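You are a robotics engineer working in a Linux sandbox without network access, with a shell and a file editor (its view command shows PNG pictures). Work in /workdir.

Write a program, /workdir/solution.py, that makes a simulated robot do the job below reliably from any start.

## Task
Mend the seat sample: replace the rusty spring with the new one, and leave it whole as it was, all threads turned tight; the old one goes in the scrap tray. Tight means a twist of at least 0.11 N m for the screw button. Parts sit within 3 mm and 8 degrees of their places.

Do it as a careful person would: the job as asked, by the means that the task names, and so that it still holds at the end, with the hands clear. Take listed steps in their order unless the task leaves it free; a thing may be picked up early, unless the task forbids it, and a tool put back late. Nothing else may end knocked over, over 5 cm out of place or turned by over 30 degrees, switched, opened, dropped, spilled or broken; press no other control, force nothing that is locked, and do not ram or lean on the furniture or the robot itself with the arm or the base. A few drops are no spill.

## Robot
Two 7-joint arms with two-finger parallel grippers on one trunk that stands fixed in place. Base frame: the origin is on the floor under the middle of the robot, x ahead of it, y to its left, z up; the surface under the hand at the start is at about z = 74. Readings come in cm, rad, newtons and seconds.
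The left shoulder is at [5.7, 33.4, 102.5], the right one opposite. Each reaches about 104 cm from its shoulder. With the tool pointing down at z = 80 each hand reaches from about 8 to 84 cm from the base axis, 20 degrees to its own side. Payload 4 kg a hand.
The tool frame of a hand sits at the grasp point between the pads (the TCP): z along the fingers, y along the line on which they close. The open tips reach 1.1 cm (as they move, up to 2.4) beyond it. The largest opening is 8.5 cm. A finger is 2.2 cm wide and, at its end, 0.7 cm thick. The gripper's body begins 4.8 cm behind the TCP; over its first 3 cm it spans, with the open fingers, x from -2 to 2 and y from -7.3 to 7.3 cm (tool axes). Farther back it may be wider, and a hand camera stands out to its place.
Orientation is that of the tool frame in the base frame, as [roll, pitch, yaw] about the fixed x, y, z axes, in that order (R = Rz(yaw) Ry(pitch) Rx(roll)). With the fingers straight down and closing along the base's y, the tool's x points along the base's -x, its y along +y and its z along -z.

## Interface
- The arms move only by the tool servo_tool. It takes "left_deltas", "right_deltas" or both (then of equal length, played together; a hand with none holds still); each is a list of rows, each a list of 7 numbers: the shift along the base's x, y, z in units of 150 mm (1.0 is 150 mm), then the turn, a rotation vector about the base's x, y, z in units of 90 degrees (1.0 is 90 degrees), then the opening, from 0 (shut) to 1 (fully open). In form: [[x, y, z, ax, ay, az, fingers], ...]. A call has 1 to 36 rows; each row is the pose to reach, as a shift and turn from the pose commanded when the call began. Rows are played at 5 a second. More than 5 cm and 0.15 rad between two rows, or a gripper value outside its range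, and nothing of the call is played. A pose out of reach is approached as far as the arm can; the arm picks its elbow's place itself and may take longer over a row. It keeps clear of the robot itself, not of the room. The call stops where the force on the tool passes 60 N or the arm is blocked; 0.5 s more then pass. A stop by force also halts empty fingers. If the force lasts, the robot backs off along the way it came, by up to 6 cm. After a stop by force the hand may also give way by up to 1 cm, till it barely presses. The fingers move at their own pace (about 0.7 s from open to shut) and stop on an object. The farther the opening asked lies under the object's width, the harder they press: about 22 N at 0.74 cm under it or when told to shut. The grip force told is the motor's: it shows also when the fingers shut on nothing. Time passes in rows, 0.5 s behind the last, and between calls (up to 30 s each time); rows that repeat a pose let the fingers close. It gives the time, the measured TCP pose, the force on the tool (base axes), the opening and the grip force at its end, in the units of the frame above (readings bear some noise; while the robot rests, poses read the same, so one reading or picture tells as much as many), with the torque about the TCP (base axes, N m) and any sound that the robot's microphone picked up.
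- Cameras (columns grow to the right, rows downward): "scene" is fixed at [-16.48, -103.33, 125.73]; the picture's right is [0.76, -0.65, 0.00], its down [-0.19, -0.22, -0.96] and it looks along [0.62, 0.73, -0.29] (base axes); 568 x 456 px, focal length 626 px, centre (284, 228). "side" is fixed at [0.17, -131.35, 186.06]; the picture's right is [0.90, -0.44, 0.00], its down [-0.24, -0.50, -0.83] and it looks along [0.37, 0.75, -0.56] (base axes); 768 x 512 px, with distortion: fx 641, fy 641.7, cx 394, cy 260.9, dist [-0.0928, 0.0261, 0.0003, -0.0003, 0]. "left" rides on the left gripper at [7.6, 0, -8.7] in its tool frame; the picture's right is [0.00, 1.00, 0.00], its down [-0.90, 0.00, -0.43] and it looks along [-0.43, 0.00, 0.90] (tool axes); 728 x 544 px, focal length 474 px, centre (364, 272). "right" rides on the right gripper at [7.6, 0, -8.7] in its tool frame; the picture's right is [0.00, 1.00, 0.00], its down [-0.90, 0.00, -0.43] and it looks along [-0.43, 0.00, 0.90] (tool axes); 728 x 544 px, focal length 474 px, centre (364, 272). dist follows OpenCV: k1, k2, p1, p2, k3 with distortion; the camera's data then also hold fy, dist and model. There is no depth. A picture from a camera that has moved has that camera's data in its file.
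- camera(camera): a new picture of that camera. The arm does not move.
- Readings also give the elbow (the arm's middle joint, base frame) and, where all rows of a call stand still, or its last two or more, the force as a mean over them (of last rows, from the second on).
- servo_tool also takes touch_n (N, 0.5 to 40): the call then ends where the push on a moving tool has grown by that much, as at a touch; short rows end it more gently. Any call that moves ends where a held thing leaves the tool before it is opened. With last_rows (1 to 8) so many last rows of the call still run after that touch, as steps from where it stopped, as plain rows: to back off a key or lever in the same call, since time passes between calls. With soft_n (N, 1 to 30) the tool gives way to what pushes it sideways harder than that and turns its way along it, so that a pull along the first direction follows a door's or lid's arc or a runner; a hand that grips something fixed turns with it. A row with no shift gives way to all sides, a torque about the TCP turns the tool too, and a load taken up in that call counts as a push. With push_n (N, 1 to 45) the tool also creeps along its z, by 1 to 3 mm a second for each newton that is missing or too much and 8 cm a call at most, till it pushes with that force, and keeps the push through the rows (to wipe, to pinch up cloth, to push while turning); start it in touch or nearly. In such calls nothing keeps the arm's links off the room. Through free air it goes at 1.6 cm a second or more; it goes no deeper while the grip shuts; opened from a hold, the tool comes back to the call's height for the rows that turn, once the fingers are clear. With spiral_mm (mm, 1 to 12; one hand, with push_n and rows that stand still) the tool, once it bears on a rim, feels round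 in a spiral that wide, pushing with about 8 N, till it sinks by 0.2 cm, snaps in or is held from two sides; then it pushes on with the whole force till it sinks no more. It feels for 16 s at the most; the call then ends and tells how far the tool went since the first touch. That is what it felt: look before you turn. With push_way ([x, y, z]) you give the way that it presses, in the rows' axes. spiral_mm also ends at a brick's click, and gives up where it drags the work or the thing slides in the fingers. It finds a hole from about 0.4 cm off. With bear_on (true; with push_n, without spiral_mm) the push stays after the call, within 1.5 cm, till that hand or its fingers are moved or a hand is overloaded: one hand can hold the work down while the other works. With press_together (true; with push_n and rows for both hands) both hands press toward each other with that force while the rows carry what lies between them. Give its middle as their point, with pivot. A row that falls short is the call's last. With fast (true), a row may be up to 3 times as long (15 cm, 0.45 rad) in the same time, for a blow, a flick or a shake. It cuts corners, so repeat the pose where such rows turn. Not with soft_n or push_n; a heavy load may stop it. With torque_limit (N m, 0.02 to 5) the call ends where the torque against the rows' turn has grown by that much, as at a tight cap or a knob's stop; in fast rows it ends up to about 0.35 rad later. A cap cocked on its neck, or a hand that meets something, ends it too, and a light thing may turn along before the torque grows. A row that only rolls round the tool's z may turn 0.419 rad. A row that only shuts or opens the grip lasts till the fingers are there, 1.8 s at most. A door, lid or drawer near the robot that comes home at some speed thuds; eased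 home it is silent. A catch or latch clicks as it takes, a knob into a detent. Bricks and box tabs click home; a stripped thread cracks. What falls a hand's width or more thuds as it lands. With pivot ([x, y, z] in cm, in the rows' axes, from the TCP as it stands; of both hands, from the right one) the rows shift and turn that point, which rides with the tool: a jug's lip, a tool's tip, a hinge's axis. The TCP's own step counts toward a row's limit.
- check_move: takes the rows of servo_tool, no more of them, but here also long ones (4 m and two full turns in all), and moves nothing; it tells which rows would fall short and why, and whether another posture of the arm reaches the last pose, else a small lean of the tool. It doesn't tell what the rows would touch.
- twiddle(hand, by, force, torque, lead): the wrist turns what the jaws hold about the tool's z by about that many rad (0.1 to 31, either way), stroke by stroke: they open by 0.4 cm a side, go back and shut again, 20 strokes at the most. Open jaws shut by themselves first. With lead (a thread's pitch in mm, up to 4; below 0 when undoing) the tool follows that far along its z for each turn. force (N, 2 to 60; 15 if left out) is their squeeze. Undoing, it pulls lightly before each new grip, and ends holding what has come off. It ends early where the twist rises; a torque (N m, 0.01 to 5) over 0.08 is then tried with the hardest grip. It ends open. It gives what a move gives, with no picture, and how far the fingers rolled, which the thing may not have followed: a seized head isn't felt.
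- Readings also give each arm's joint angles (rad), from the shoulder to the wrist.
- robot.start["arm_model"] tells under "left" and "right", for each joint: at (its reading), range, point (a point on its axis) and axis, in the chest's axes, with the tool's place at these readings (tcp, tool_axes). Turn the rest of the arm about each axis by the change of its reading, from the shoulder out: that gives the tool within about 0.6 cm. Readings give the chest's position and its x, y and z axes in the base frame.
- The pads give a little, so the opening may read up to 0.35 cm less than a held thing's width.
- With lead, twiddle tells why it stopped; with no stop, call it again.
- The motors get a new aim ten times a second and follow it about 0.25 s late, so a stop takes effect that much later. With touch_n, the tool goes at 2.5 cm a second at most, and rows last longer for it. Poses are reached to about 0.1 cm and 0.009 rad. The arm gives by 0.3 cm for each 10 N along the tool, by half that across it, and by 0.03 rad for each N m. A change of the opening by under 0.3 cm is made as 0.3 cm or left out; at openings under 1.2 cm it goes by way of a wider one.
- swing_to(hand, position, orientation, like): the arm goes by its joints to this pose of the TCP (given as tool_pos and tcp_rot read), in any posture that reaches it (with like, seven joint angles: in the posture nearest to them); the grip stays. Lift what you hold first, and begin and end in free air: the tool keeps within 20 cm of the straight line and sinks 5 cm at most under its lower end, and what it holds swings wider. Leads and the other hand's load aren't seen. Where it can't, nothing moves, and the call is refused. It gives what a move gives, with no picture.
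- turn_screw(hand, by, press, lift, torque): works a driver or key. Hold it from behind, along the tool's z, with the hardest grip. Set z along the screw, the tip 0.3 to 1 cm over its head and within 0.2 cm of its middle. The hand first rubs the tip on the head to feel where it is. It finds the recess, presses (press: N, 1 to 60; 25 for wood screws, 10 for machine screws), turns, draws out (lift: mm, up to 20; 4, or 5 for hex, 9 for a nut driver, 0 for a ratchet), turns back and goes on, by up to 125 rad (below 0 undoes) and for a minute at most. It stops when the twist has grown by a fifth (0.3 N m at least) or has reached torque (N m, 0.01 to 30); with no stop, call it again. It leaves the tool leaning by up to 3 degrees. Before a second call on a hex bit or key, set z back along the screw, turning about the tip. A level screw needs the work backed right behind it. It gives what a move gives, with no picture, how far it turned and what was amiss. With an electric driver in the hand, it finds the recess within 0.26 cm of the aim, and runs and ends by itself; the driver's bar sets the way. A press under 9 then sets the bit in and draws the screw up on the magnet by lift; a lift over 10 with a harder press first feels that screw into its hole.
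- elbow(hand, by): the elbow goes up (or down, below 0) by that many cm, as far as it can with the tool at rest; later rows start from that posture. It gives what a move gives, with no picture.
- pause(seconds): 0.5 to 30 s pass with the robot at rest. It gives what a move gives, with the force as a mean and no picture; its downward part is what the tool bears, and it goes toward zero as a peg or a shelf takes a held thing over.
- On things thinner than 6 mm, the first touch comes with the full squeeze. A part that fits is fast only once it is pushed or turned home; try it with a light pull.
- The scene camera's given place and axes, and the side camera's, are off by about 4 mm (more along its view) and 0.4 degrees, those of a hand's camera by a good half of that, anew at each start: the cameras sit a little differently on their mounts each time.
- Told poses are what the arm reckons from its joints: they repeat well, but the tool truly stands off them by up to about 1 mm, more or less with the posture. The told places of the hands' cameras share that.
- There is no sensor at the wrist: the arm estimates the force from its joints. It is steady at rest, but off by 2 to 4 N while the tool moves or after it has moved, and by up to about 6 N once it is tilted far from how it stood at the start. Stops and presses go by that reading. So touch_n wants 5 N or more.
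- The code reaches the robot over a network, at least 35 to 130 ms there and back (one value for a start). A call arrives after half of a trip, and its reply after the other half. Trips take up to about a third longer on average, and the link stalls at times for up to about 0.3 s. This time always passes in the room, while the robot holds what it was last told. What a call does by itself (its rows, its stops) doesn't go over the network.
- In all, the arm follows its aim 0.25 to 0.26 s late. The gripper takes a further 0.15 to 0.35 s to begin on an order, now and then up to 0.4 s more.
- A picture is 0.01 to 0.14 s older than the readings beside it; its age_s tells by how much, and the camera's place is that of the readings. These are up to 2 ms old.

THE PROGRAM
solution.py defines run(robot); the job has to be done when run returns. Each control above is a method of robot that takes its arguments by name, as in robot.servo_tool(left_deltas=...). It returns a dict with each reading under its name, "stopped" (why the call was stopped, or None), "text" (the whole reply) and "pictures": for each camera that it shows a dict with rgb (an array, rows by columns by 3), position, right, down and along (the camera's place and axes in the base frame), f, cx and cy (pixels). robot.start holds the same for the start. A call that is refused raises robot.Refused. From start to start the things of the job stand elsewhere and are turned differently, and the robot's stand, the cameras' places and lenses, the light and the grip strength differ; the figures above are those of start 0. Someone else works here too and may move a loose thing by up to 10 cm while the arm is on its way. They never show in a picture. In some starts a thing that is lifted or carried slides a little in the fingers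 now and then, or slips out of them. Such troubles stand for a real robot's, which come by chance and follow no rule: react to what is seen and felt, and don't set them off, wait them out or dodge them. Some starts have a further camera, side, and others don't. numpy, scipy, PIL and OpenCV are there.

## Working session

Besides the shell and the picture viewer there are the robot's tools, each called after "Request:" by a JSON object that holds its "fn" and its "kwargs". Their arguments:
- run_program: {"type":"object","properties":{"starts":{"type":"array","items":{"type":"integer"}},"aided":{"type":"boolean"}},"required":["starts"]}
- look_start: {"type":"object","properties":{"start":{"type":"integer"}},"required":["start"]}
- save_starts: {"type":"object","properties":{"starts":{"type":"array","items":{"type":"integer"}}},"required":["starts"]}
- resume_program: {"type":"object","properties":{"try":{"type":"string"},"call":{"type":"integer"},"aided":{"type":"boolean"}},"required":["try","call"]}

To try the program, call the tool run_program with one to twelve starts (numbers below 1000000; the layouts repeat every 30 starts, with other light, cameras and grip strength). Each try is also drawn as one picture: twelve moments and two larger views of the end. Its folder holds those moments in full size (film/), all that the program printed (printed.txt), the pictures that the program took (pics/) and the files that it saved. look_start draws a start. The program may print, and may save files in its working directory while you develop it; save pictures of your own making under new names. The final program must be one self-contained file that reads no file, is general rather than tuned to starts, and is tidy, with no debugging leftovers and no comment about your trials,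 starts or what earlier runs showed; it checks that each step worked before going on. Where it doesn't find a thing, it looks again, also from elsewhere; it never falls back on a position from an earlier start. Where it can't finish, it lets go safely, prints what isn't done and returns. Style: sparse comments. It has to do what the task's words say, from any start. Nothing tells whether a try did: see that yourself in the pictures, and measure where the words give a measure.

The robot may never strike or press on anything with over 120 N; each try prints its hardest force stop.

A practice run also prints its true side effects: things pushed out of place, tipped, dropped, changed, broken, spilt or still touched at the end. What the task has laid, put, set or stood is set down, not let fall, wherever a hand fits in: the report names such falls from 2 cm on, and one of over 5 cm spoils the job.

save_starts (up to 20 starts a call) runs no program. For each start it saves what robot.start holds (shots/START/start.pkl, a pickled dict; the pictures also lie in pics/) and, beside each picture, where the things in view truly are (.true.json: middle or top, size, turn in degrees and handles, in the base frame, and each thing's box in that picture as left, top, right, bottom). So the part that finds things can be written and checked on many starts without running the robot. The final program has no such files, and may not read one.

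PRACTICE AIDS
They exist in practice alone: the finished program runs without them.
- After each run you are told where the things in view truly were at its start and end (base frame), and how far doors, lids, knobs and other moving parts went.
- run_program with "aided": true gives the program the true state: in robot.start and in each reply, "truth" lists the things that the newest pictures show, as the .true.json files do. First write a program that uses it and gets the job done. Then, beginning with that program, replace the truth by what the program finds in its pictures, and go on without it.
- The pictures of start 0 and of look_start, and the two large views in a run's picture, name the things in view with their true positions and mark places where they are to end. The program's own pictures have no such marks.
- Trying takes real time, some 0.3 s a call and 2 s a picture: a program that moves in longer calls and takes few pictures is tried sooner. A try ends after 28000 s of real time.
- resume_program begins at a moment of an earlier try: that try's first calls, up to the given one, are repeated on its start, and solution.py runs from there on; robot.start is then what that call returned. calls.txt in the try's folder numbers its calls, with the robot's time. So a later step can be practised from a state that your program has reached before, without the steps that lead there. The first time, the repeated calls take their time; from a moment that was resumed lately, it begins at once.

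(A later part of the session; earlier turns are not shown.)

View /workdir/runs/031_start140/film.png

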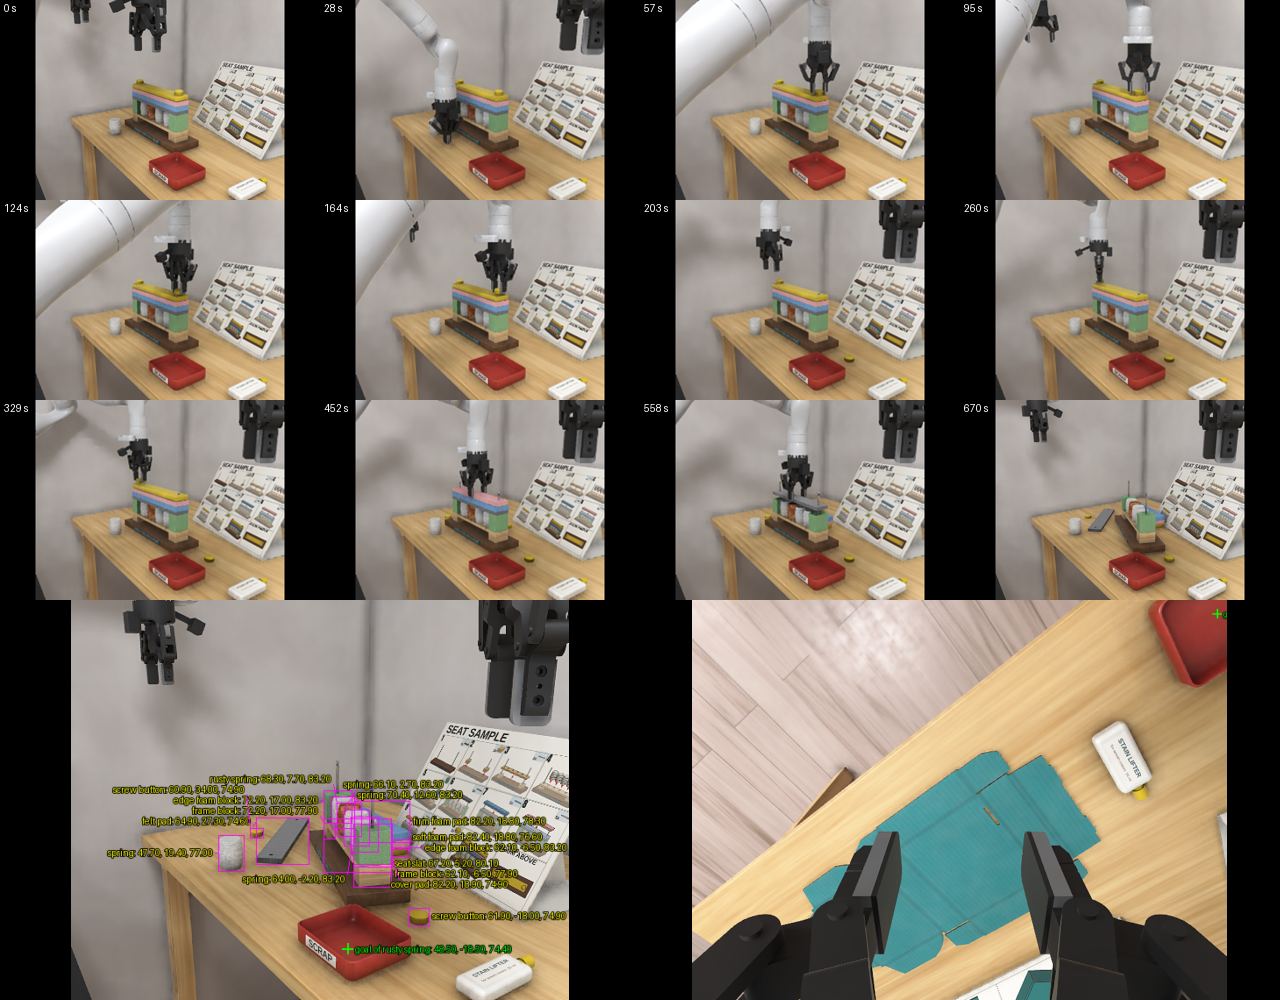

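```bash
cd /workdir && ls && cmp solution.py dev/final_031.py && echo same && wc -l src/*.py solution.py
```

```text
dev
pics
runs
shots
solution.py
src
start0
same
   124 src/a_geom.py
   177 src/b_see.py
   288 src/c_parts.py
   138 src/d_map.py
   276 src/e_arm.py
   786 src/f_job.py
  1789 solution.py
  3578 total
```

```bash
cd /workdir && cat src/f_job.py | sed -n 1,520p
```

```text
CRUISE, PEEK, STRIDE, DRAG, TRIES = 25.5, 10.0, 0.9, 8.0, 8
RESTS = {"left": (35, -1, 8), "right": (32, -14, 8)}
PAST_SHOULDER = ROD_SHOULDER - 0.45
THREADING = [ROD_TOP - 0.5, ROD_SHOULDER + 0.15, PAST_SHOULDER, PAST_SHOULDER - 0.5]
# Places to look from: arm, shift from the sample along the base's x and y, height over the table, heading.
LOOKOUTS = [(0, -4, 14, 33, 1.57), (0, -15, -4, 36, 1.57), (0, -16, 20, 36, 2.6), (0, -3, 22, 31, -1.57),
            (1, -16, -24, 36, -2.6), (1, -6, -18, 32, -1.57)]


def wiggle(count, clock=itertools.count()):
    """Steps from 0 to 1, each with a small shift that over time covers the cube from -1 to 1."""
    for t in ramp(count):
        yield t, min(1.0, 8 * t, 8 * (1 - t)) * np.sin(next(clock) * np.array([0.43, 1.26, 0.77]))


def circling(pose, drop, radius, count):
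    """Poses that sink while they circle, to find a way past an edge."""
    return [pose + (*min(1.0, 6 * (1 - t)) * radius * np.array([np.cos(k), np.sin(k)]), -drop * t)
            for k, t in enumerate(ramp(count))]


def hole_heights(pose):
    return pose(box((ROD_AT, -ROD_AT), (0,), (0,)))[:, 2]


def stages(start, end):
    return list(np.linspace(start, end, 1 + int(np.ceil(abs(end - start) / STRIDE)))[1:])


class Job:
    def __init__(self, robot):
        readings = dict(robot.start)
        self.arms = self.left, self.right = Arm(robot, "left", readings), Arm(robot, "right", readings)
        self.troubles = (Setback, robot.Refused, ValueError, cv2.error)
        self.table = Table()
        self.pads = [Pad("felt pad", "grey", 12.2, 1.2), Pad("firm foam pad", "blue", 13.4, 1.8),
                     Pad("soft foam pad", "pink", 15.2, 1.6), Pad("cover pad", "yellow", 16.8, 1.8, 0.56)]
        self.buttons = [Button("right button", -1), Button("left button", 1)]
        self.rusty, self.spring = RustySpring("rusty spring", "rust"), Spring("new spring", "grey")
        self.tray = Tray()
        self.parts = self.pads + self.buttons + [self.rusty, self.spring, self.tray]
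        self.fitted = self.pads + self.buttons + [self.rusty]
        self.sample, self.slot, self.stack = None, None, None

    def steps(self):
        steps = [("look the job over", self.survey, ())]
        steps += [(f"take off the {part.name}", self.remove_button, (part,)) for part in self.buttons]
        steps += [(f"take off the {part.name}", self.remove_pad, (part,)) for part in self.pads[::-1]]
        steps += [("scrap the rusty spring", self.scrap_rusty, ()), ("fit the new spring", self.fit_spring, ())]
        steps += [(f"put back the {part.name}", self.fit_pad, (part,)) for part in self.pads]
        steps += [(f"screw on the {part.name}", self.fit_button, (part,)) for part in self.buttons[::-1]]
        return steps

    def work(self):
        steps = self.steps()
        while steps and self.persist(*steps[0]):
            steps.pop(0)
        self.withdraw()
        if steps:
            print("Not done:", "; ".join(title for title, _, _ in steps))

    def persist(self, title, step, arguments):
        for attempt in range(TRIES):
            try:
                self.gather()
                if attempt and self.stack:
                    self.inspect()
                step(*arguments)
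                return True
            except self.troubles as trouble:
                print(f"Trying to {title}: {trouble}")
        return False

    def withdraw(self):
        for arm in self.arms:
            for step in (self.free_hand, self.give_up_load, self.rest):
                try:
                    step(arm)
                except self.troubles as trouble:
                    print(f"Withdrawing: {trouble}")

    # Getting about

    def height(self, over_table):
        return self.table.top + over_table

    def travel(self, arm, goal):
        for other in self.arms:
            if other is not arm:
                self.rest(other)
        arm.travel(goal, self.height(CRUISE + 4 * bool(arm.load and arm.awkward)))

    def rest(self, arm):
        place = arm.shoulder + RESTS[arm.name]
        if np.linalg.norm(arm.pose.p - place) > 3:
            heading = np.clip(arm.heading, -2.6, 2.6)
            arm.travel(pointing_down(place, heading), self.height(CRUISE))

    # Looking

    def calibrate(self, arm):
        arm.fingers(FULLY_OPEN)
        arm.unwind()
        arm.mind_elbow(inward=0.3)
        for shift in (-3 * UP, (-5, 0, 6), (0, 4 * arm.side, 0)):
            correction = find_mount(arm.look())
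            if correction:
                arm.mount = correction * arm.mount
                return arm.look()
            arm.reach(arm.pose + shift)
        raise Setback(f"the {arm.name} camera does not show the fingers clearly")

    def look_from(self, arm, place, heading):
        self.travel(arm, pointing_down(arm.drawn_in(place), heading))
        if not arm.load:
            arm.fingers(FULLY_OPEN)
        view = arm.look()
        self.table.carve(view)
        return view

    def look_at(self, point, heading):
        """Looks at the point with the camera toward the heading, or from the near side if that is too far."""
        place = np.r_[point[:2] + 6 * np.array([np.cos(heading), np.sin(heading)]), self.height(33)]
        arm = self.left if self.left.slack(place) > -2 else self.nearest_arm(place)
        if arm.slack(place) < -6 and np.cos(heading - arm.bearing(place)) > 0.7:
            return self.look_at(point, heading + np.pi)
        return self.look_from(arm, place, heading)

    def lookouts(self):
        centre = self.sample.p if self.sample else np.array([60.0, 10.0])
        for k, x, y, z, heading in LOOKOUTS:
            yield self.look_from(self.arms[k], np.r_[centre[:2] + (x, y), self.height(z)], heading)

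    def taken(self, views, part, pose):
        """Whether these views show a look-alike that is accounted for at this pose."""
        others = []
        if part is self.spring:
            others = [self.sample((x, 0, SLAT_TOP)) + part.middle for x in SLOTS if x != self.slot]
        elif part in self.buttons:
            others = [button.pose(button.middle) for button in self.buttons if button.pose and button is not part]
        return any(all(sight_gap(view, pose(part.middle), other) < 2 for view in views) for other in others)

    def recognise(self, views, part, levels=(0.0,), sink=HELD):
        """Finds the part where it was thought to be or else anywhere at these levels over the table."""
        def starts():
            if part.pose:
                yield part.pose
            for level in levels:
                yield from likely_places(views, part, [self.height(level)])

        best = None
        for start in starts():
            heading = part.pose.heading if part.pose else np.pi / 2
            if isinstance(part, Round):
                start = upright(start.p, heading)
            elif np.cos(start.heading - heading) < 0:
                start = start * upright((0, 0, 0), np.pi)
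            found = part.fit_resting(views, start, sink)
            if found.sure > (best.sure if best else part.least_match) and found.seen > 0.4 \
                    and not self.taken(views, part, found.pose):
                best = found
                if best.sure > 0.8:
                    break
        if best:
            part.pose = best.pose
        return best is not None

    def search(self, part, levels=(0.0,), sink=HELD):
        if not any(self.recognise([view], part, levels, sink) for view in self.lookouts()):
            raise Setback(f"the {part.name} is nowhere to be seen")

    def top_pad(self):
        return ([None] + [pad for pad in self.pads if pad in self.fitted])[-1]

    def seat(self, part):
        if part in self.pads:
            return self.sample + part.level * UP
        if part in self.buttons:
            return self.sample * Pose((part.end * ROD_AT, 0, COVER_TOP))
        return None if self.slot is None else self.sample * Pose((self.slot, 0, SLAT_TOP))

    def place_sample(self, pose):
        self.sample = upright(np.r_[pose.p[:2], self.table.top], pose.heading)
        for part in self.fitted:
            part.pose = self.seat(part)

    def search_top(self, pad, sink):
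        try:
            self.search(pad, (pad.level,), sink)
        except Setback:
            if not any(button in self.fitted for button in self.buttons):
                pad.lose(pad.pose)
            raise

    def hangs(self, view, pad):
        """Whether the pad is stuck on the rods above its seat; if so, its pose is noted."""
        if any(button in self.fitted for button in self.buttons):
            return False
        best = Fit(None)
        for level in np.arange(pad.level, ROD_TOP + 1, 1.5):
            found = pad.fit_resting([view], self.sample + level * UP, sink=0.7, pitch=0.06)
            best = max(best, found, key=lambda f: f.sure)
            if best.sure > 0.8:
                break
        if best.sure > 0.6 and hole_heights(best.pose).max() > self.height(pad.level + 0.6):
            pad.pose = best.pose
            return True
        return False

    def inspect(self, sink=HELD):
        """Looks along the sample from above and finds it anew, by its rods if they are bare."""
        pad = self.top_pad()
        for _ in range(3):
            before = self.sample
            self.travel(self.left, before * pointing_down((6.5, 0, 31.5), 0.0))
            view = self.left.look()
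            if pad:
                if not (self.hangs(view, pad) or self.recognise([view], pad, (pad.level,), sink)):
                    self.search_top(pad, sink)
                outline = pad.pose
            else:
                blocks = fit([view], before, block_model, (1, 1, 0.05, HELD, HELD, 0.05, HELD), (30, 15, 8, 4, 3))
                if blocks.match < 0.4:
                    raise Setback("the edge blocks are not where they were")
                outline = blocks.pose
            self.place_sample(outline)
            if np.linalg.norm(self.sample.p - before.p) < 1.5:
                break
        if not any(button in self.fitted for button in self.buttons):
            self.sight_rods()
        if pad:
            pad.pose = outline
        return view

    def sight_rods(self):
        """Places the sample by a close look at each of its bare rods."""
        arm, feet = self.left, []
        arm.fingers(max(arm.opening, self.pads[0].wide))
        for end in (1, -1):
            tool = self.sample * pointing_down((end * (ROD_AT - 4.2), 0, ROD_TOP + 1.4), 0.0)
            arm.reach(Pose(arm.drawn_in(tool.p), tool.R))
            feet.append(find_rod(arm.look(), self.sample((end * ROD_AT, 0, 0)), self.pads[-1] in self.fitted))
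        self.place_sample(upright(feet[0], np.arctan2(*(feet[0] - feet[1])[1::-1])) * Pose((-ROD_AT, 0, 0)))

    def survey(self):
        views = [self.calibrate(arm) for arm in self.arms]
        cover = self.pads[-1]
        if not self.recognise(views, cover, (cover.level,), sink=0.5):
            self.search(cover, (cover.level,), sink=0.5)
        self.table.top = cover.pose.p[2] - cover.level
        self.place_sample(cover.pose)
        views.append(self.inspect(sink=0.5))
        self.table.top = cover.pose.p[2] - cover.level
        self.place_sample(cover.pose)
        for view in views:
            self.table.carve(view)
        for part in (self.spring, self.tray):
            if not any(self.recognise([view], part) for view in views):
                self.search(part)
        for points in (self.sample(BOARD), self.spring.pose(self.spring.solid), self.tray.pose(self.tray.solid)):
            self.table.forget(points)
        self.feel_table()
        self.stack = self.free_spot(self.left, cover, self.sample.p)

    def feel_table(self):
        """Touches a bare spot with the shut fingers, till two touches agree on the table's height."""
        arm, felt = self.left, np.inf
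        spot = self.free_spot(arm, self.buttons[1], self.sample.p)
        arm.fingers(0.0)
        self.travel(arm, spot * pointing_down((0, 0, finger_reach(0) + 2.0), 0.0))
        for _ in range(6):
            arm.go(spot * pointing_down((0, 0, finger_reach(0) - 1.5), 0.0), step=0.15, touch_n=6)
            before, felt = felt, arm.pose.p[2] - finger_reach(0)
            arm.reach(arm.pose + 0.8 * UP)
            if abs(felt - before) < 0.12:
                break
        arm.reach(arm.pose + 5 * UP)
        arm.fingers(FULLY_OPEN)
        if abs(felt - before) > 0.12 or abs(felt - self.table.top) > 1.2:
            raise Setback("the table was not felt where it was seen")
        for part in self.parts:
            part.pose = part.pose and part.pose + (felt - self.table.top) * UP
        self.table.top = felt
        self.place_sample(self.sample)

    # Planning

    def room(self, without, reserved=()):
        fixed = [BOARD, SLAT] + BLOCKS + [ROD + (x, 0, 0) for x in (ROD_AT, -ROD_AT)]
        fixed += [self.spring.solid + (x, 0, SLAT_TOP) for x in SLOTS if x != self.slot]
        solids = [(self.sample, solid) for solid in fixed] + [(self.tray.pose, wall) for wall in self.tray.walls]
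        solids += [(part.pose, part.solid) for part in self.parts if part.pose and part not in (without, self.tray)]
        return self.table.room([(pose.heading, pose(solid)) for pose, solid in solids + list(reserved)])

    def free_spot(self, arm, part, near, reserved=(), releases=()):
        """A place on the table, close to near, with room for the part, for the hand that takes it again
        and for this arm's hand at the releases."""
        room = self.room(part, reserved)
        places = CELLS[::2, ::2][room.to_clutter[::2, ::2] > 2]
        places = np.c_[places, np.full(len(places), self.table.top)]
        if part in self.pads:
            headings = self.sample.heading - np.radians(np.arange(-15, 106, 15))
            rim = box(np.linspace(-14.8, 14.8, 15), (-2.75, 2.75), (0,))
        else:
            headings, rim = np.radians(np.arange(-150, 181, 30)), lathe([(0, part.solid[:, 0].max())], 12)
        hands = [(self.arm_for(part), pointing_down(part.grip, 0.0))] + [(arm, tool) for tool in releases]
        best, best_score = None, -np.inf
        for heading in headings:
            laid = upright((0, 0, 0), heading)
            gap = room.on_table(places[:, None] + laid(rim)).min(1)
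            hand = np.min([room.around(places[:, None] + (laid * tool)(hand_points(part.wide))).min(1)
                           * user.reaches(laid * tool + places) * (user.slack(places + 1.7 * PEEK * UP) > 0)
                           for user, tool in hands], axis=0)
            score = (2 * np.sqrt(np.clip(gap, 0, 5)) + 1.5 * np.minimum(hand, 2.5) - 0.2 * abs(heading - arm.heading)
                     - 0.04 * np.linalg.norm((places - near)[:, :2], axis=1))
            score[(gap < 0.7) | (hand < 0.7)] = -np.inf
            if len(score) and score.max() > best_score:
                best, best_score = laid + places[np.argmax(score)], score.max()
        if best is None:
            raise Setback(f"there is no room to put the {part.name} down")
        return best

    def parking(self, arm):
        """Where the load can wait: a pad on the one that goes back after it, anything else on the table."""
        part = arm.load
        stand = part.best_stand(arm.hold)
        releases = [arm.tool_over(stand)]
        if part not in self.pads:
            next_grip, _ = min(part.grips(stand), key=lambda grip: grip[1])
            reserved = [(self.stack, self.pads[-1].solid * (1, 1.4, 4))]
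            return self.free_spot(arm, part, arm.pose.p, reserved, releases + [next_grip]) * stand
        later = [pad for pad in self.pads if pad.level > part.level and pad.pose and not pad.awry]
        if later:
            for heading in (0, np.pi):
                goal = later[0].pose * upright(later[0].height * UP, heading) * stand
                tool = arm.tool_over(goal)
                if arm.reaches(tool) and self.room(part).ease(tool(hand_points(part.wide))) > -5:
                    return goal
        spot = self.free_spot(arm, part, self.sample.p, (), releases)
        if not later:
            self.stack = spot
        return spot * stand

    def best_grip(self, arm, part, pose):
        """The tool pose to take the part with that leaves the hand the most room, if there is one.
        Only a part that lies awry is taken at a slant or off its middle."""
        room, best, best_score = self.room(part), None, -np.inf
        for tool, cost in part.grips(pose):
            points = np.r_[hand_points(part.wide), hand_points(part.across(pose, tool))]
            rise = shortfall(tool(points), part.foot(pose))
            tool = tool + rise * UP
            if (part.awry or cost < 0.1) and rise < 0.6 and arm.reaches(tool) and not part.has_balked(arm, tool):
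                score = room.ease(tool(points)) - cost - 3 * rise - 0.2 * abs(arm.roll_to(tool))
                if score > best_score:
                    best, best_score = tool, score
        return best

    def nearest_arm(self, place):
        return max(self.arms, key=lambda arm: arm.slack(place))

    def arm_for(self, part):
        return self.nearest_arm(self.seat(part).p) if part in self.buttons else self.left

    # Handling

    def locate(self, arm, part):
        """Looks at the part from close above, as it may have been moved. Returns the tool pose to take it with."""
        for _ in range(4):
            before, tool = part.pose, self.best_grip(arm, part, part.pose)
            if tool is None:
                break
            self.travel(arm, tool + upright((0, 0, 0), before.heading)(part.peek))
            if not self.recognise([arm.look()], part, {0.0, before.p[2] - self.table.top}):
                break
            if np.linalg.norm(part.pose.p - before.p) < 1.5:
                return part.pose * before.inverse() * tool
        part.lose(part.pose)
        raise Setback(f"the {part.name} is not where it was")

    def grasp(self, arm, part, tool):
        grip = part.pose.inverse() * tool
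        arm.fingers(part.wide)
        self.travel(arm, tool * Pose(-(part.height + 1.0 + 2 * part.awry) * UP))
        arm.reach(tool, step=0.5, touch_n=GUARD)
        if not part.awry:
            found = part.fit_between(arm.look())
            if found.match < 0.4 or np.linalg.norm((found.pose * grip).p - arm.pose.p) > 0.7:
                raise Setback(f"the {part.name} is not between the fingers")
            part.pose = found.pose
            arm.go(part.pose * grip)
        arm.take(part, part.pose * grip)

    def fetch(self, arm, part):
        self.grasp(arm, part, self.locate(arm, part))
        self.lift(arm)

    def lift(self, arm):
        part = arm.load
        if part in self.fitted:
            self.fitted.remove(part)
        arm.reach(arm.aim + 2 * UP, step=0.5, touch_n=GUARD)

    def park(self, arm):
        if arm.load is self.rusty:
            self.set_down(arm, self.place_in_tray(arm), hover=3.5)
        else:
            self.set_down(arm, self.parking(arm))

    def set_down(self, arm, goal, hover=2.0):
        """Sets the load down and sees that it is there. What was held awkwardly is looked for anew."""
        part, awkward = arm.load, arm.awkward
        self.travel(arm, arm.tool_over(goal) + hover * UP)
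        if not awkward:
            arm.see_hold()
        self.settle(arm, goal)
        arm.rise(arm.pose.p[2] + PEEK)
        if awkward:
            return part.lose(goal)
        if part in self.pads:
            arm.reach(goal * pointing_down(part.grip + part.peek, 0.0))
        if not self.recognise([arm.look()], part, ()) or np.linalg.norm(part.pose.p - goal.p) > 1.5:
            part.lose(goal)
            raise Setback(f"the {part.name} is not where it was put")

    def settle(self, arm, pose):
        """Lowers the load until it rests at the pose, lets go and draws back."""
        part, tool = arm.load, arm.tool_over(pose)
        if arm.pose.p[2] > tool.p[2] + 0.6:
            arm.insist(tool + 0.4 * UP, step=0.5, touch_n=GUARD)
        arm.go(tool + -0.1 * UP, step=0.15, touch_n=6)
        arm.let_go(part.wide)
        part.pose, part.awry = pose, False
        arm.reach(arm.aim + (part.height + 1.0) * UP)

    # Recovering

    def free_hand(self, arm):
        part = arm.load
        if part in self.fitted:
            pose = arm.pose * arm.hold
            if part not in self.pads:
                self.settle(arm, pose)
            elif hole_heights(pose).max() < self.height(ROD_SHOULDER - 0.3):
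                self.settle(arm, self.seat(part))
            else:
                self.draw_off(part)
        if arm.load:
            self.park(arm)

    def give_up_load(self, arm):
        if arm.load:
            self.set_down(arm, self.free_spot(arm, arm.load, arm.pose.p) * arm.load.best_stand(arm.hold))

    def gather(self):
        """Finds whatever has got away and puts it where it can be taken again."""
        for arm in self.arms:
            self.free_hand(arm)
        for part in self.parts:
            if part.awry:
                part.lose(part.pose)
        for _ in range(TRIES):
            missing = [part for part in self.parts if part.astray and not self.hunt(part)]
            awry = [part for part in self.parts if part.awry]
            if not awry:
                break
            self.put_right(awry[-1])
        for part in missing + awry:
            raise Setback(f"the {part.name} has got away")

    def sighting(self, views, part, near, radius):
        """The part's likeliest pose around this one. One view gives a guess; two must leave little doubt."""
        sure, seen = (0.4, 0.4) if len(views) == 1 else (part.least_fallen, 0.4 if part in self.pads else 0.85)
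        for found in fallen_fits(views, part, self.table.top, near, radius):
            if found.sure > sure and found.seen > seen and not self.taken(views, part, found.pose):
                return found.pose

    def hunt(self, part):
        """Looks for the part where it got away and then all round, and from two open sides where it seems to lie."""
        if part in self.fitted:
            self.fitted.remove(part)
        views = itertools.chain([self.look_at(part.astray.p, self.sample.heading)], self.lookouts())
        for view, radius in zip(views, itertools.count(20, 8)):
            guess = self.sighting([view], part, part.astray, radius)
            if guess:
                point = guess(part.middle)
                x, y, _ = self.sample.inverse()(point)
                pair = [self.look_at(point, self.sample.heading + angle)
                        for angle in (np.pi * (x < -5), np.copysign(np.pi / 2, y))]
                pose = self.sighting(pair, part, guess, 12)
                if pose:
                    self.take_stock(pair, part, part.likeliest(pair[0], pose))
                    return True
        return False

    def take_stock(self, views, part, pose):
        """Notes how a part lies that has been found, and where the pads are that it may have knocked."""
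        fall = part.astray(part.middle)[2] - pose(part.middle)[2]
        part.pose, part.astray = pose + max(0.0, self.table.top - part.foot(pose)) * UP, None
        for pad in self.pads:
            if pad.pose and pad is not part and pad not in self.fitted and not pad.awry:
                self.recognise(views, pad, (pad.pose.p[2] - self.table.top,))
        if self.seat(part) and part.sits_at(self.seat(part)):
            self.fitted.append(part)
            self.place_sample(self.sample)
        else:
            part.awry = True
            if part is self.rusty and self.recognise(views, self.tray) and self.tray.holds(part):
                part.awry = fall > 3 and self.best_grip(self.left, part, part.pose) is not None

    def put_right(self, part):
        for arm in sorted(self.arms, key=lambda arm: arm is not self.arm_for(part)):
            tool = self.best_grip(arm, part, part.pose)
            if tool:
                part.failed_grips.append((arm, tool))
                self.grasp(arm, part, tool)
                self.lift(arm)
                part.failed_grips.clear()
                return self.park(arm)
```

```bash
cd /workdir && cat src/f_job.py | sed -n 520,790p
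```

```text
                return self.park(arm)
        part.failed_grips.clear()
        if part not in self.pads:
            raise Setback(f"the {part.name} lies where no hand can take it")
        self.draw_out(part)

    def draw_out(self, pad):
        """Drags a pad lengthwise with the fingertips, so that an end comes free of what it lies beside."""
        arm, room, points, options = self.left, self.room(pad), hand_points(0.0), []
        for tool, way, cost in pad.presses(pad.pose):
            if arm.reaches(tool) and arm.reaches(tool + DRAG * way):
                ahead = room.around(tool.p + np.outer(np.arange(2, DRAG + 3), way) - finger_reach(0) * UP).min()
                ease = min(room.ease(tool(points) + shift * way) for shift in (0, DRAG))
                options.append((ease + min(ahead, 2.5) - cost, tool, way))
        score, tool, way = max(options, key=lambda option: option[0], default=(-np.inf, None, None))
        if score == -np.inf:
            raise Setback(f"the {pad.name} lies where no hand can take it")
        pad.lose(pad.pose + DRAG * way)
        arm.fingers(0.0)
        self.travel(arm, tool + 3 * UP)
        arm.go(tool + -1.5 * UP, step=0.2, touch_n=5)
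        arm.play([(DRAG * t * way, np.zeros(3)) for t in ramp(20)], push_n=9, push_way=[0, 0, -1])
        arm.reach(arm.pose + 3 * UP)

    # Buttons

    def beside_rod(self, button):
        return self.sample * pointing_down((button.end * ROD_AT, 4.0, CRUISE), -np.pi / 2)

    def sight_rod(self, view, button):
        """Where the button's rod stands, as this camera sees it."""
        cover = self.pads[-1]
        found = cover.fit_resting([view], cover.pose)
        if found.sure < 0.5:
            raise Setback("the sample is not where it was")
        return upright(np.r_[found.pose.p[:2], self.table.top], found.pose.heading)((button.end * ROD_AT, 0, 0))

    def on_thread(self, button, rod, heading):
        foot = rod + (COVER_TOP + PITCH * np.clip(THREAD_TURNS - button.turns, 0, THREAD_TURNS)) * UP
        button.pose = upright(foot, heading)
        return pointing_down(foot + button.grip, heading)

    def regrip(self, arm, button, rod, way):
        """Lets go of the button, rolls back for a full stroke the given way and takes it again."""
        arm.let_go(button.wide)
        arm.twist(arm.bearing(rod) - way * WRIST_RANGE - arm.heading)
        tool = self.on_thread(button, rod, arm.heading)
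        arm.go(tool)
        arm.take(button, tool)

    def unscrew(self, arm, button):
        self.travel(arm, self.beside_rod(button))
        rod = self.sight_rod(arm.look(), button)
        tool = self.on_thread(button, rod, arm.bearing(rod) - WRIST_RANGE)
        arm.fingers(button.wide)
        self.travel(arm, tool + 2.5 * UP)
        arm.reach(tool, step=0.5, touch_n=GUARD)
        for _ in range(12):
            self.regrip(arm, button, rod, 1)
            turns = np.clip(button.turns, 0, WRIST_RANGE / np.pi)
            arm.twist(2 * WRIST_RANGE, PITCH * turns)
            button.turns -= turns
            if not arm.tug():
                button.turns = 0.0
                return self.lift(arm)
        arm.let_go(button.wide)
        raise Setback(f"the {button.name} does not come off")

    def remove_button(self, button):
        if button in self.fitted:
            arm = self.arm_for(button)
            self.unscrew(arm, button)
            self.park(arm)

    def start_thread(self, arm, button):
        """Sets the button on its rod and turns it till the thread holds. Returns the rod."""
        for attempt in range(4):
            self.travel(arm, self.beside_rod(button))
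            view = arm.check_hold()
            if arm.hold.tilt > 0.04 or abs(arm.hold.p[0]) > 0.2:
                raise Setback(f"the {button.name} has shifted in the fingers")
            rod = find_rod(view, self.sight_rod(view, button), covered=True)
            seat = upright(rod + (COVER_TOP + PITCH * THREAD_TURNS) * UP, arm.heading)
            arm.reach(arm.tool_for(seat + 1.2 * UP))
            arm.reach(arm.tool_for(seat + 0.4 * UP))
            arm.follow([arm.tool_for(pose) for pose in circling(seat + 0.3 * UP, 0.45, 0.05 * (attempt + 1), 12)])
            if attempt:
                arm.twist(arm.bearing(rod) + WRIST_RANGE - arm.heading)
            angle = arm.bearing(rod) - WRIST_RANGE - arm.heading
            arm.twist(angle, PITCH * angle / (2 * np.pi))
            arm.shift(0.12 * UP)
            if arm.tug():
                button.turns = -angle / (2 * np.pi)
                return rod
        raise Setback(f"the {button.name} does not take the thread")

    def fit_button(self, button):
        arm = self.arm_for(button)
        if button in self.fitted:
            self.unscrew(arm, button)
        else:
            self.fetch(arm, button)
        rod = self.start_thread(arm, button)
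        self.fitted.append(button)
        for _ in range(12):
            self.regrip(arm, button, rod, -1)
            before, sink = arm.heading, PITCH * np.clip(THREAD_TURNS - button.turns, 0, WRIST_RANGE / np.pi)
            ran_on = arm.twist(-2 * WRIST_RANGE, -sink, torque_limit=0.4)
            button.turns += (before - arm.heading) / (2 * np.pi)
            if button.turns > THREAD_TURNS + (0.8 if ran_on else -0.5):
                break
        button.turns = THREAD_TURNS
        arm.let_go(button.wide)
        arm.twist(arm.bearing(rod) + arm.side * 1.5 - arm.heading)
        arm.go(self.on_thread(button, rod, arm.heading))
        tight = any(arm.call("twiddle", hand=arm.name, by=6.0, force=25, torque=0.45, lead=1.0)["stopped"]
                    for _ in range(3))
        arm.opening = arm.width
        arm.fingers(button.wide + 0.5)
        arm.rise(self.height(CRUISE))
        self.place_sample(self.sample)
        if not tight:
            raise Setback(f"the {button.name} does not come tight")

    # Pads

    def ease(self, level, size, count):
        """Brings the held pad level and onto the line of the rods at this height, wiggling it on the way."""
        arm, poses = self.left, []
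        start = hole_heights(arm.pose * arm.hold) - self.table.top
        for t, (x, y, sway) in wiggle(count):
            near, far = start + t * (level - start)
            pose = self.sample * upright((size * x, size * y, (near + far) / 2), 0.04 * size * sway)
            poses.append(arm.tool_for(pose * Pose(R=turn((0, (far - near) / (2 * ROD_AT), 0)))))
        arm.follow(poses, touch_n=GUARD)
        arm.see_hold()
        return hole_heights(arm.pose * arm.hold) - self.table.top

    def slide(self, levels):
        """Takes the held pad along the rods from level to level, and works it free where an end lags."""
        arm, pad = self.left, self.left.load
        for level in levels:
            way = np.sign(self.height(level) - hole_heights(arm.pose * arm.hold).mean())
            narrows = way < 0 and level == PAST_SHOULDER
            for size, count in [(0.1, 36), (0.12, 36), (0.14, 36), (0.1, 36)] if narrows else \
                    [(0.0, 3), (0.07, 18), (0.12, 30), (0.2, 36)]:
                if (way * (level - self.ease(level, size, count)) < 0.27).all():
                    break
                slip = way * (arm.hold(pad.middle)[2] - (pad.grip - pad.middle)[2])
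                if slip > (0.5 if way > 0 else 1.1) or arm.hold.tilt > 0.25:
                    raise Setback(f"the {pad.name} sticks on the rods and slips in the fingers")
            else:
                raise Setback(f"the {pad.name} sticks on the rods")

    def draw_off(self, pad):
        """Lifts the pad off the rods' tips, levelling it first."""
        for level in (ROD_SHOULDER + 0.4, ROD_TOP + 0.5):
            if hole_heights(self.left.pose * self.left.hold).min() < self.height(level):
                self.ease(level, 0.05, 8)
        self.lift(self.left)

    def grasp_on_rods(self, pad):
        self.grasp(self.left, pad, pad.pose * pointing_down(pad.grip, 0.0))
        return hole_heights(pad.pose) - self.table.top

    def remove_pad(self, pad):
        if pad in self.fitted:
            self.inspect()
            self.slide(stages(self.grasp_on_rods(pad).mean(), ROD_TOP + 0.5))
            self.lift(self.left)
            self.park(self.left)

    def bring_over_rods(self, pad):
        arm = self.left
        self.fetch(arm, pad)
        self.travel(arm, arm.tool_for(self.sample + (ROD_TOP + 2.0) * UP))
        arm.check_hold()
        if arm.awkward:
            raise Setback(f"the {pad.name} has shifted in the fingers")
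        arm.reach(arm.tool_for(self.sample + (ROD_TOP + 0.6) * UP))
        arm.reach(arm.tool_for(self.sample + (ROD_TOP + 0.3) * UP))
        self.fitted.append(pad)

    def seated(self, pad):
        return pad in self.fitted and hole_heights(pad.pose).max() < self.height(pad.level + 0.3)

    def fit_pad(self, pad):
        if self.seated(pad):
            return
        if pad in self.fitted:
            levels = self.grasp_on_rods(pad)
        else:
            self.bring_over_rods(pad)
            levels = np.full(2, ROD_TOP)
        threading = [level for level in THREADING if level < levels.max() + 0.2]
        level = threading[-1] if threading else levels.mean()
        lowest = pad.level + self.left.tool_over(self.sample).p[2] - self.left.tool_for(self.sample).p[2]
        self.slide(threading + (stages(level, lowest + 0.3) if level > lowest + 0.6 else []))
        self.settle(self.left, self.seat(pad))
        self.inspect()
        if not self.seated(pad):
            raise Setback(f"the {pad.name} has not gone all the way down")

    # Springs

    def find_rusty(self):
        view = self.inspect()
        tops = [self.sample(box((x - 1, x, x + 1), (-1, 0, 1), (SLAT_TOP + self.rusty.height,))) for x in SLOTS]
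        rust = sample(view.mask("rust"), view.project(np.array(tops))).mean(1)
        if rust.max() < 0.4:
            raise Setback("none of the springs looks rusty")
        self.slot = SLOTS[np.argmax(rust)]
        self.place_sample(self.sample)

    def place_in_tray(self, arm):
        """Looks at the tray, as it may have been moved, and chooses how to set the rusty spring in it."""
        stand, room = self.rusty.best_stand(arm.hold), self.room(self.rusty)
        for _ in range(3):
            before = self.tray.pose
            tools = [arm.tool_over(upright(before.p + self.tray.floor * UP, heading) * stand)
                     for heading in np.radians(np.arange(0, 360, 10))]
            tool = max(tools, key=lambda tool: (arm.reaches(tool), np.min(room.around((tool + 3 * UP)(hand_points(
                self.rusty.wide))), initial=2.5) - 0.2 * abs(arm.roll_to(tool))))
            peek = tool * Pose((-4, 0, -PEEK - 5))
            self.travel(arm, Pose(arm.drawn_in(peek.p), peek.R))
            if not self.recognise([arm.look()], self.tray):
                self.search(self.tray)
            if np.linalg.norm(self.tray.pose.p - before.p) < 2:
                break
        return tool * arm.hold + (self.tray.pose.p - before.p)

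    def scrap_rusty(self):
        if self.rusty in self.fitted:
            self.find_rusty()
            self.grasp(self.left, self.rusty, self.rusty.pose * pointing_down(self.rusty.grip, 0.0))
            self.lift(self.left)
            self.park(self.left)

    def put_on_peg(self, spring):
        arm, seat = self.left, self.seat(spring)
        self.fetch(arm, spring)
        for radius in (0.05, 0.15, 0.25, 0.35):
            self.travel(arm, arm.tool_for(seat + (spring.height + 1) * UP))
            arm.check_hold()
            if arm.hold.tilt > 0.1 or abs(arm.hold.p[0]) > 0.6:
                raise Setback("the new spring has shifted in the fingers")
            arm.reach(arm.tool_for(seat + (PEG_TOP - SLAT_TOP + 0.5) * UP), step=0.5, touch_n=GUARD)
            arm.follow([arm.tool_for(pose) for pose in circling(seat + 1.1 * UP, 0.5, radius, 14)], touch_n=GUARD)
            arm.go(arm.tool_for(seat + -0.1 * UP), step=0.15, touch_n=6)
            if (arm.pose * arm.hold).p[2] < seat.p[2] + 0.4:
                self.fitted.append(spring)
                return self.settle(arm, seat)
        raise Setback("the new spring does not go onto its peg")

    def fit_spring(self):
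        spring = self.spring
        if spring not in self.fitted:
            self.put_on_peg(spring)
        view, seat = self.inspect(), self.seat(spring)
        found = spring.fit_resting([view], seat)
        if found.match < 0.5 or np.linalg.norm(found.pose.p - seat.p) > 0.3:
            spring.lose(seat)
            raise Setback("the new spring is not on its peg")


def run(robot):
    Job(robot).work()
```

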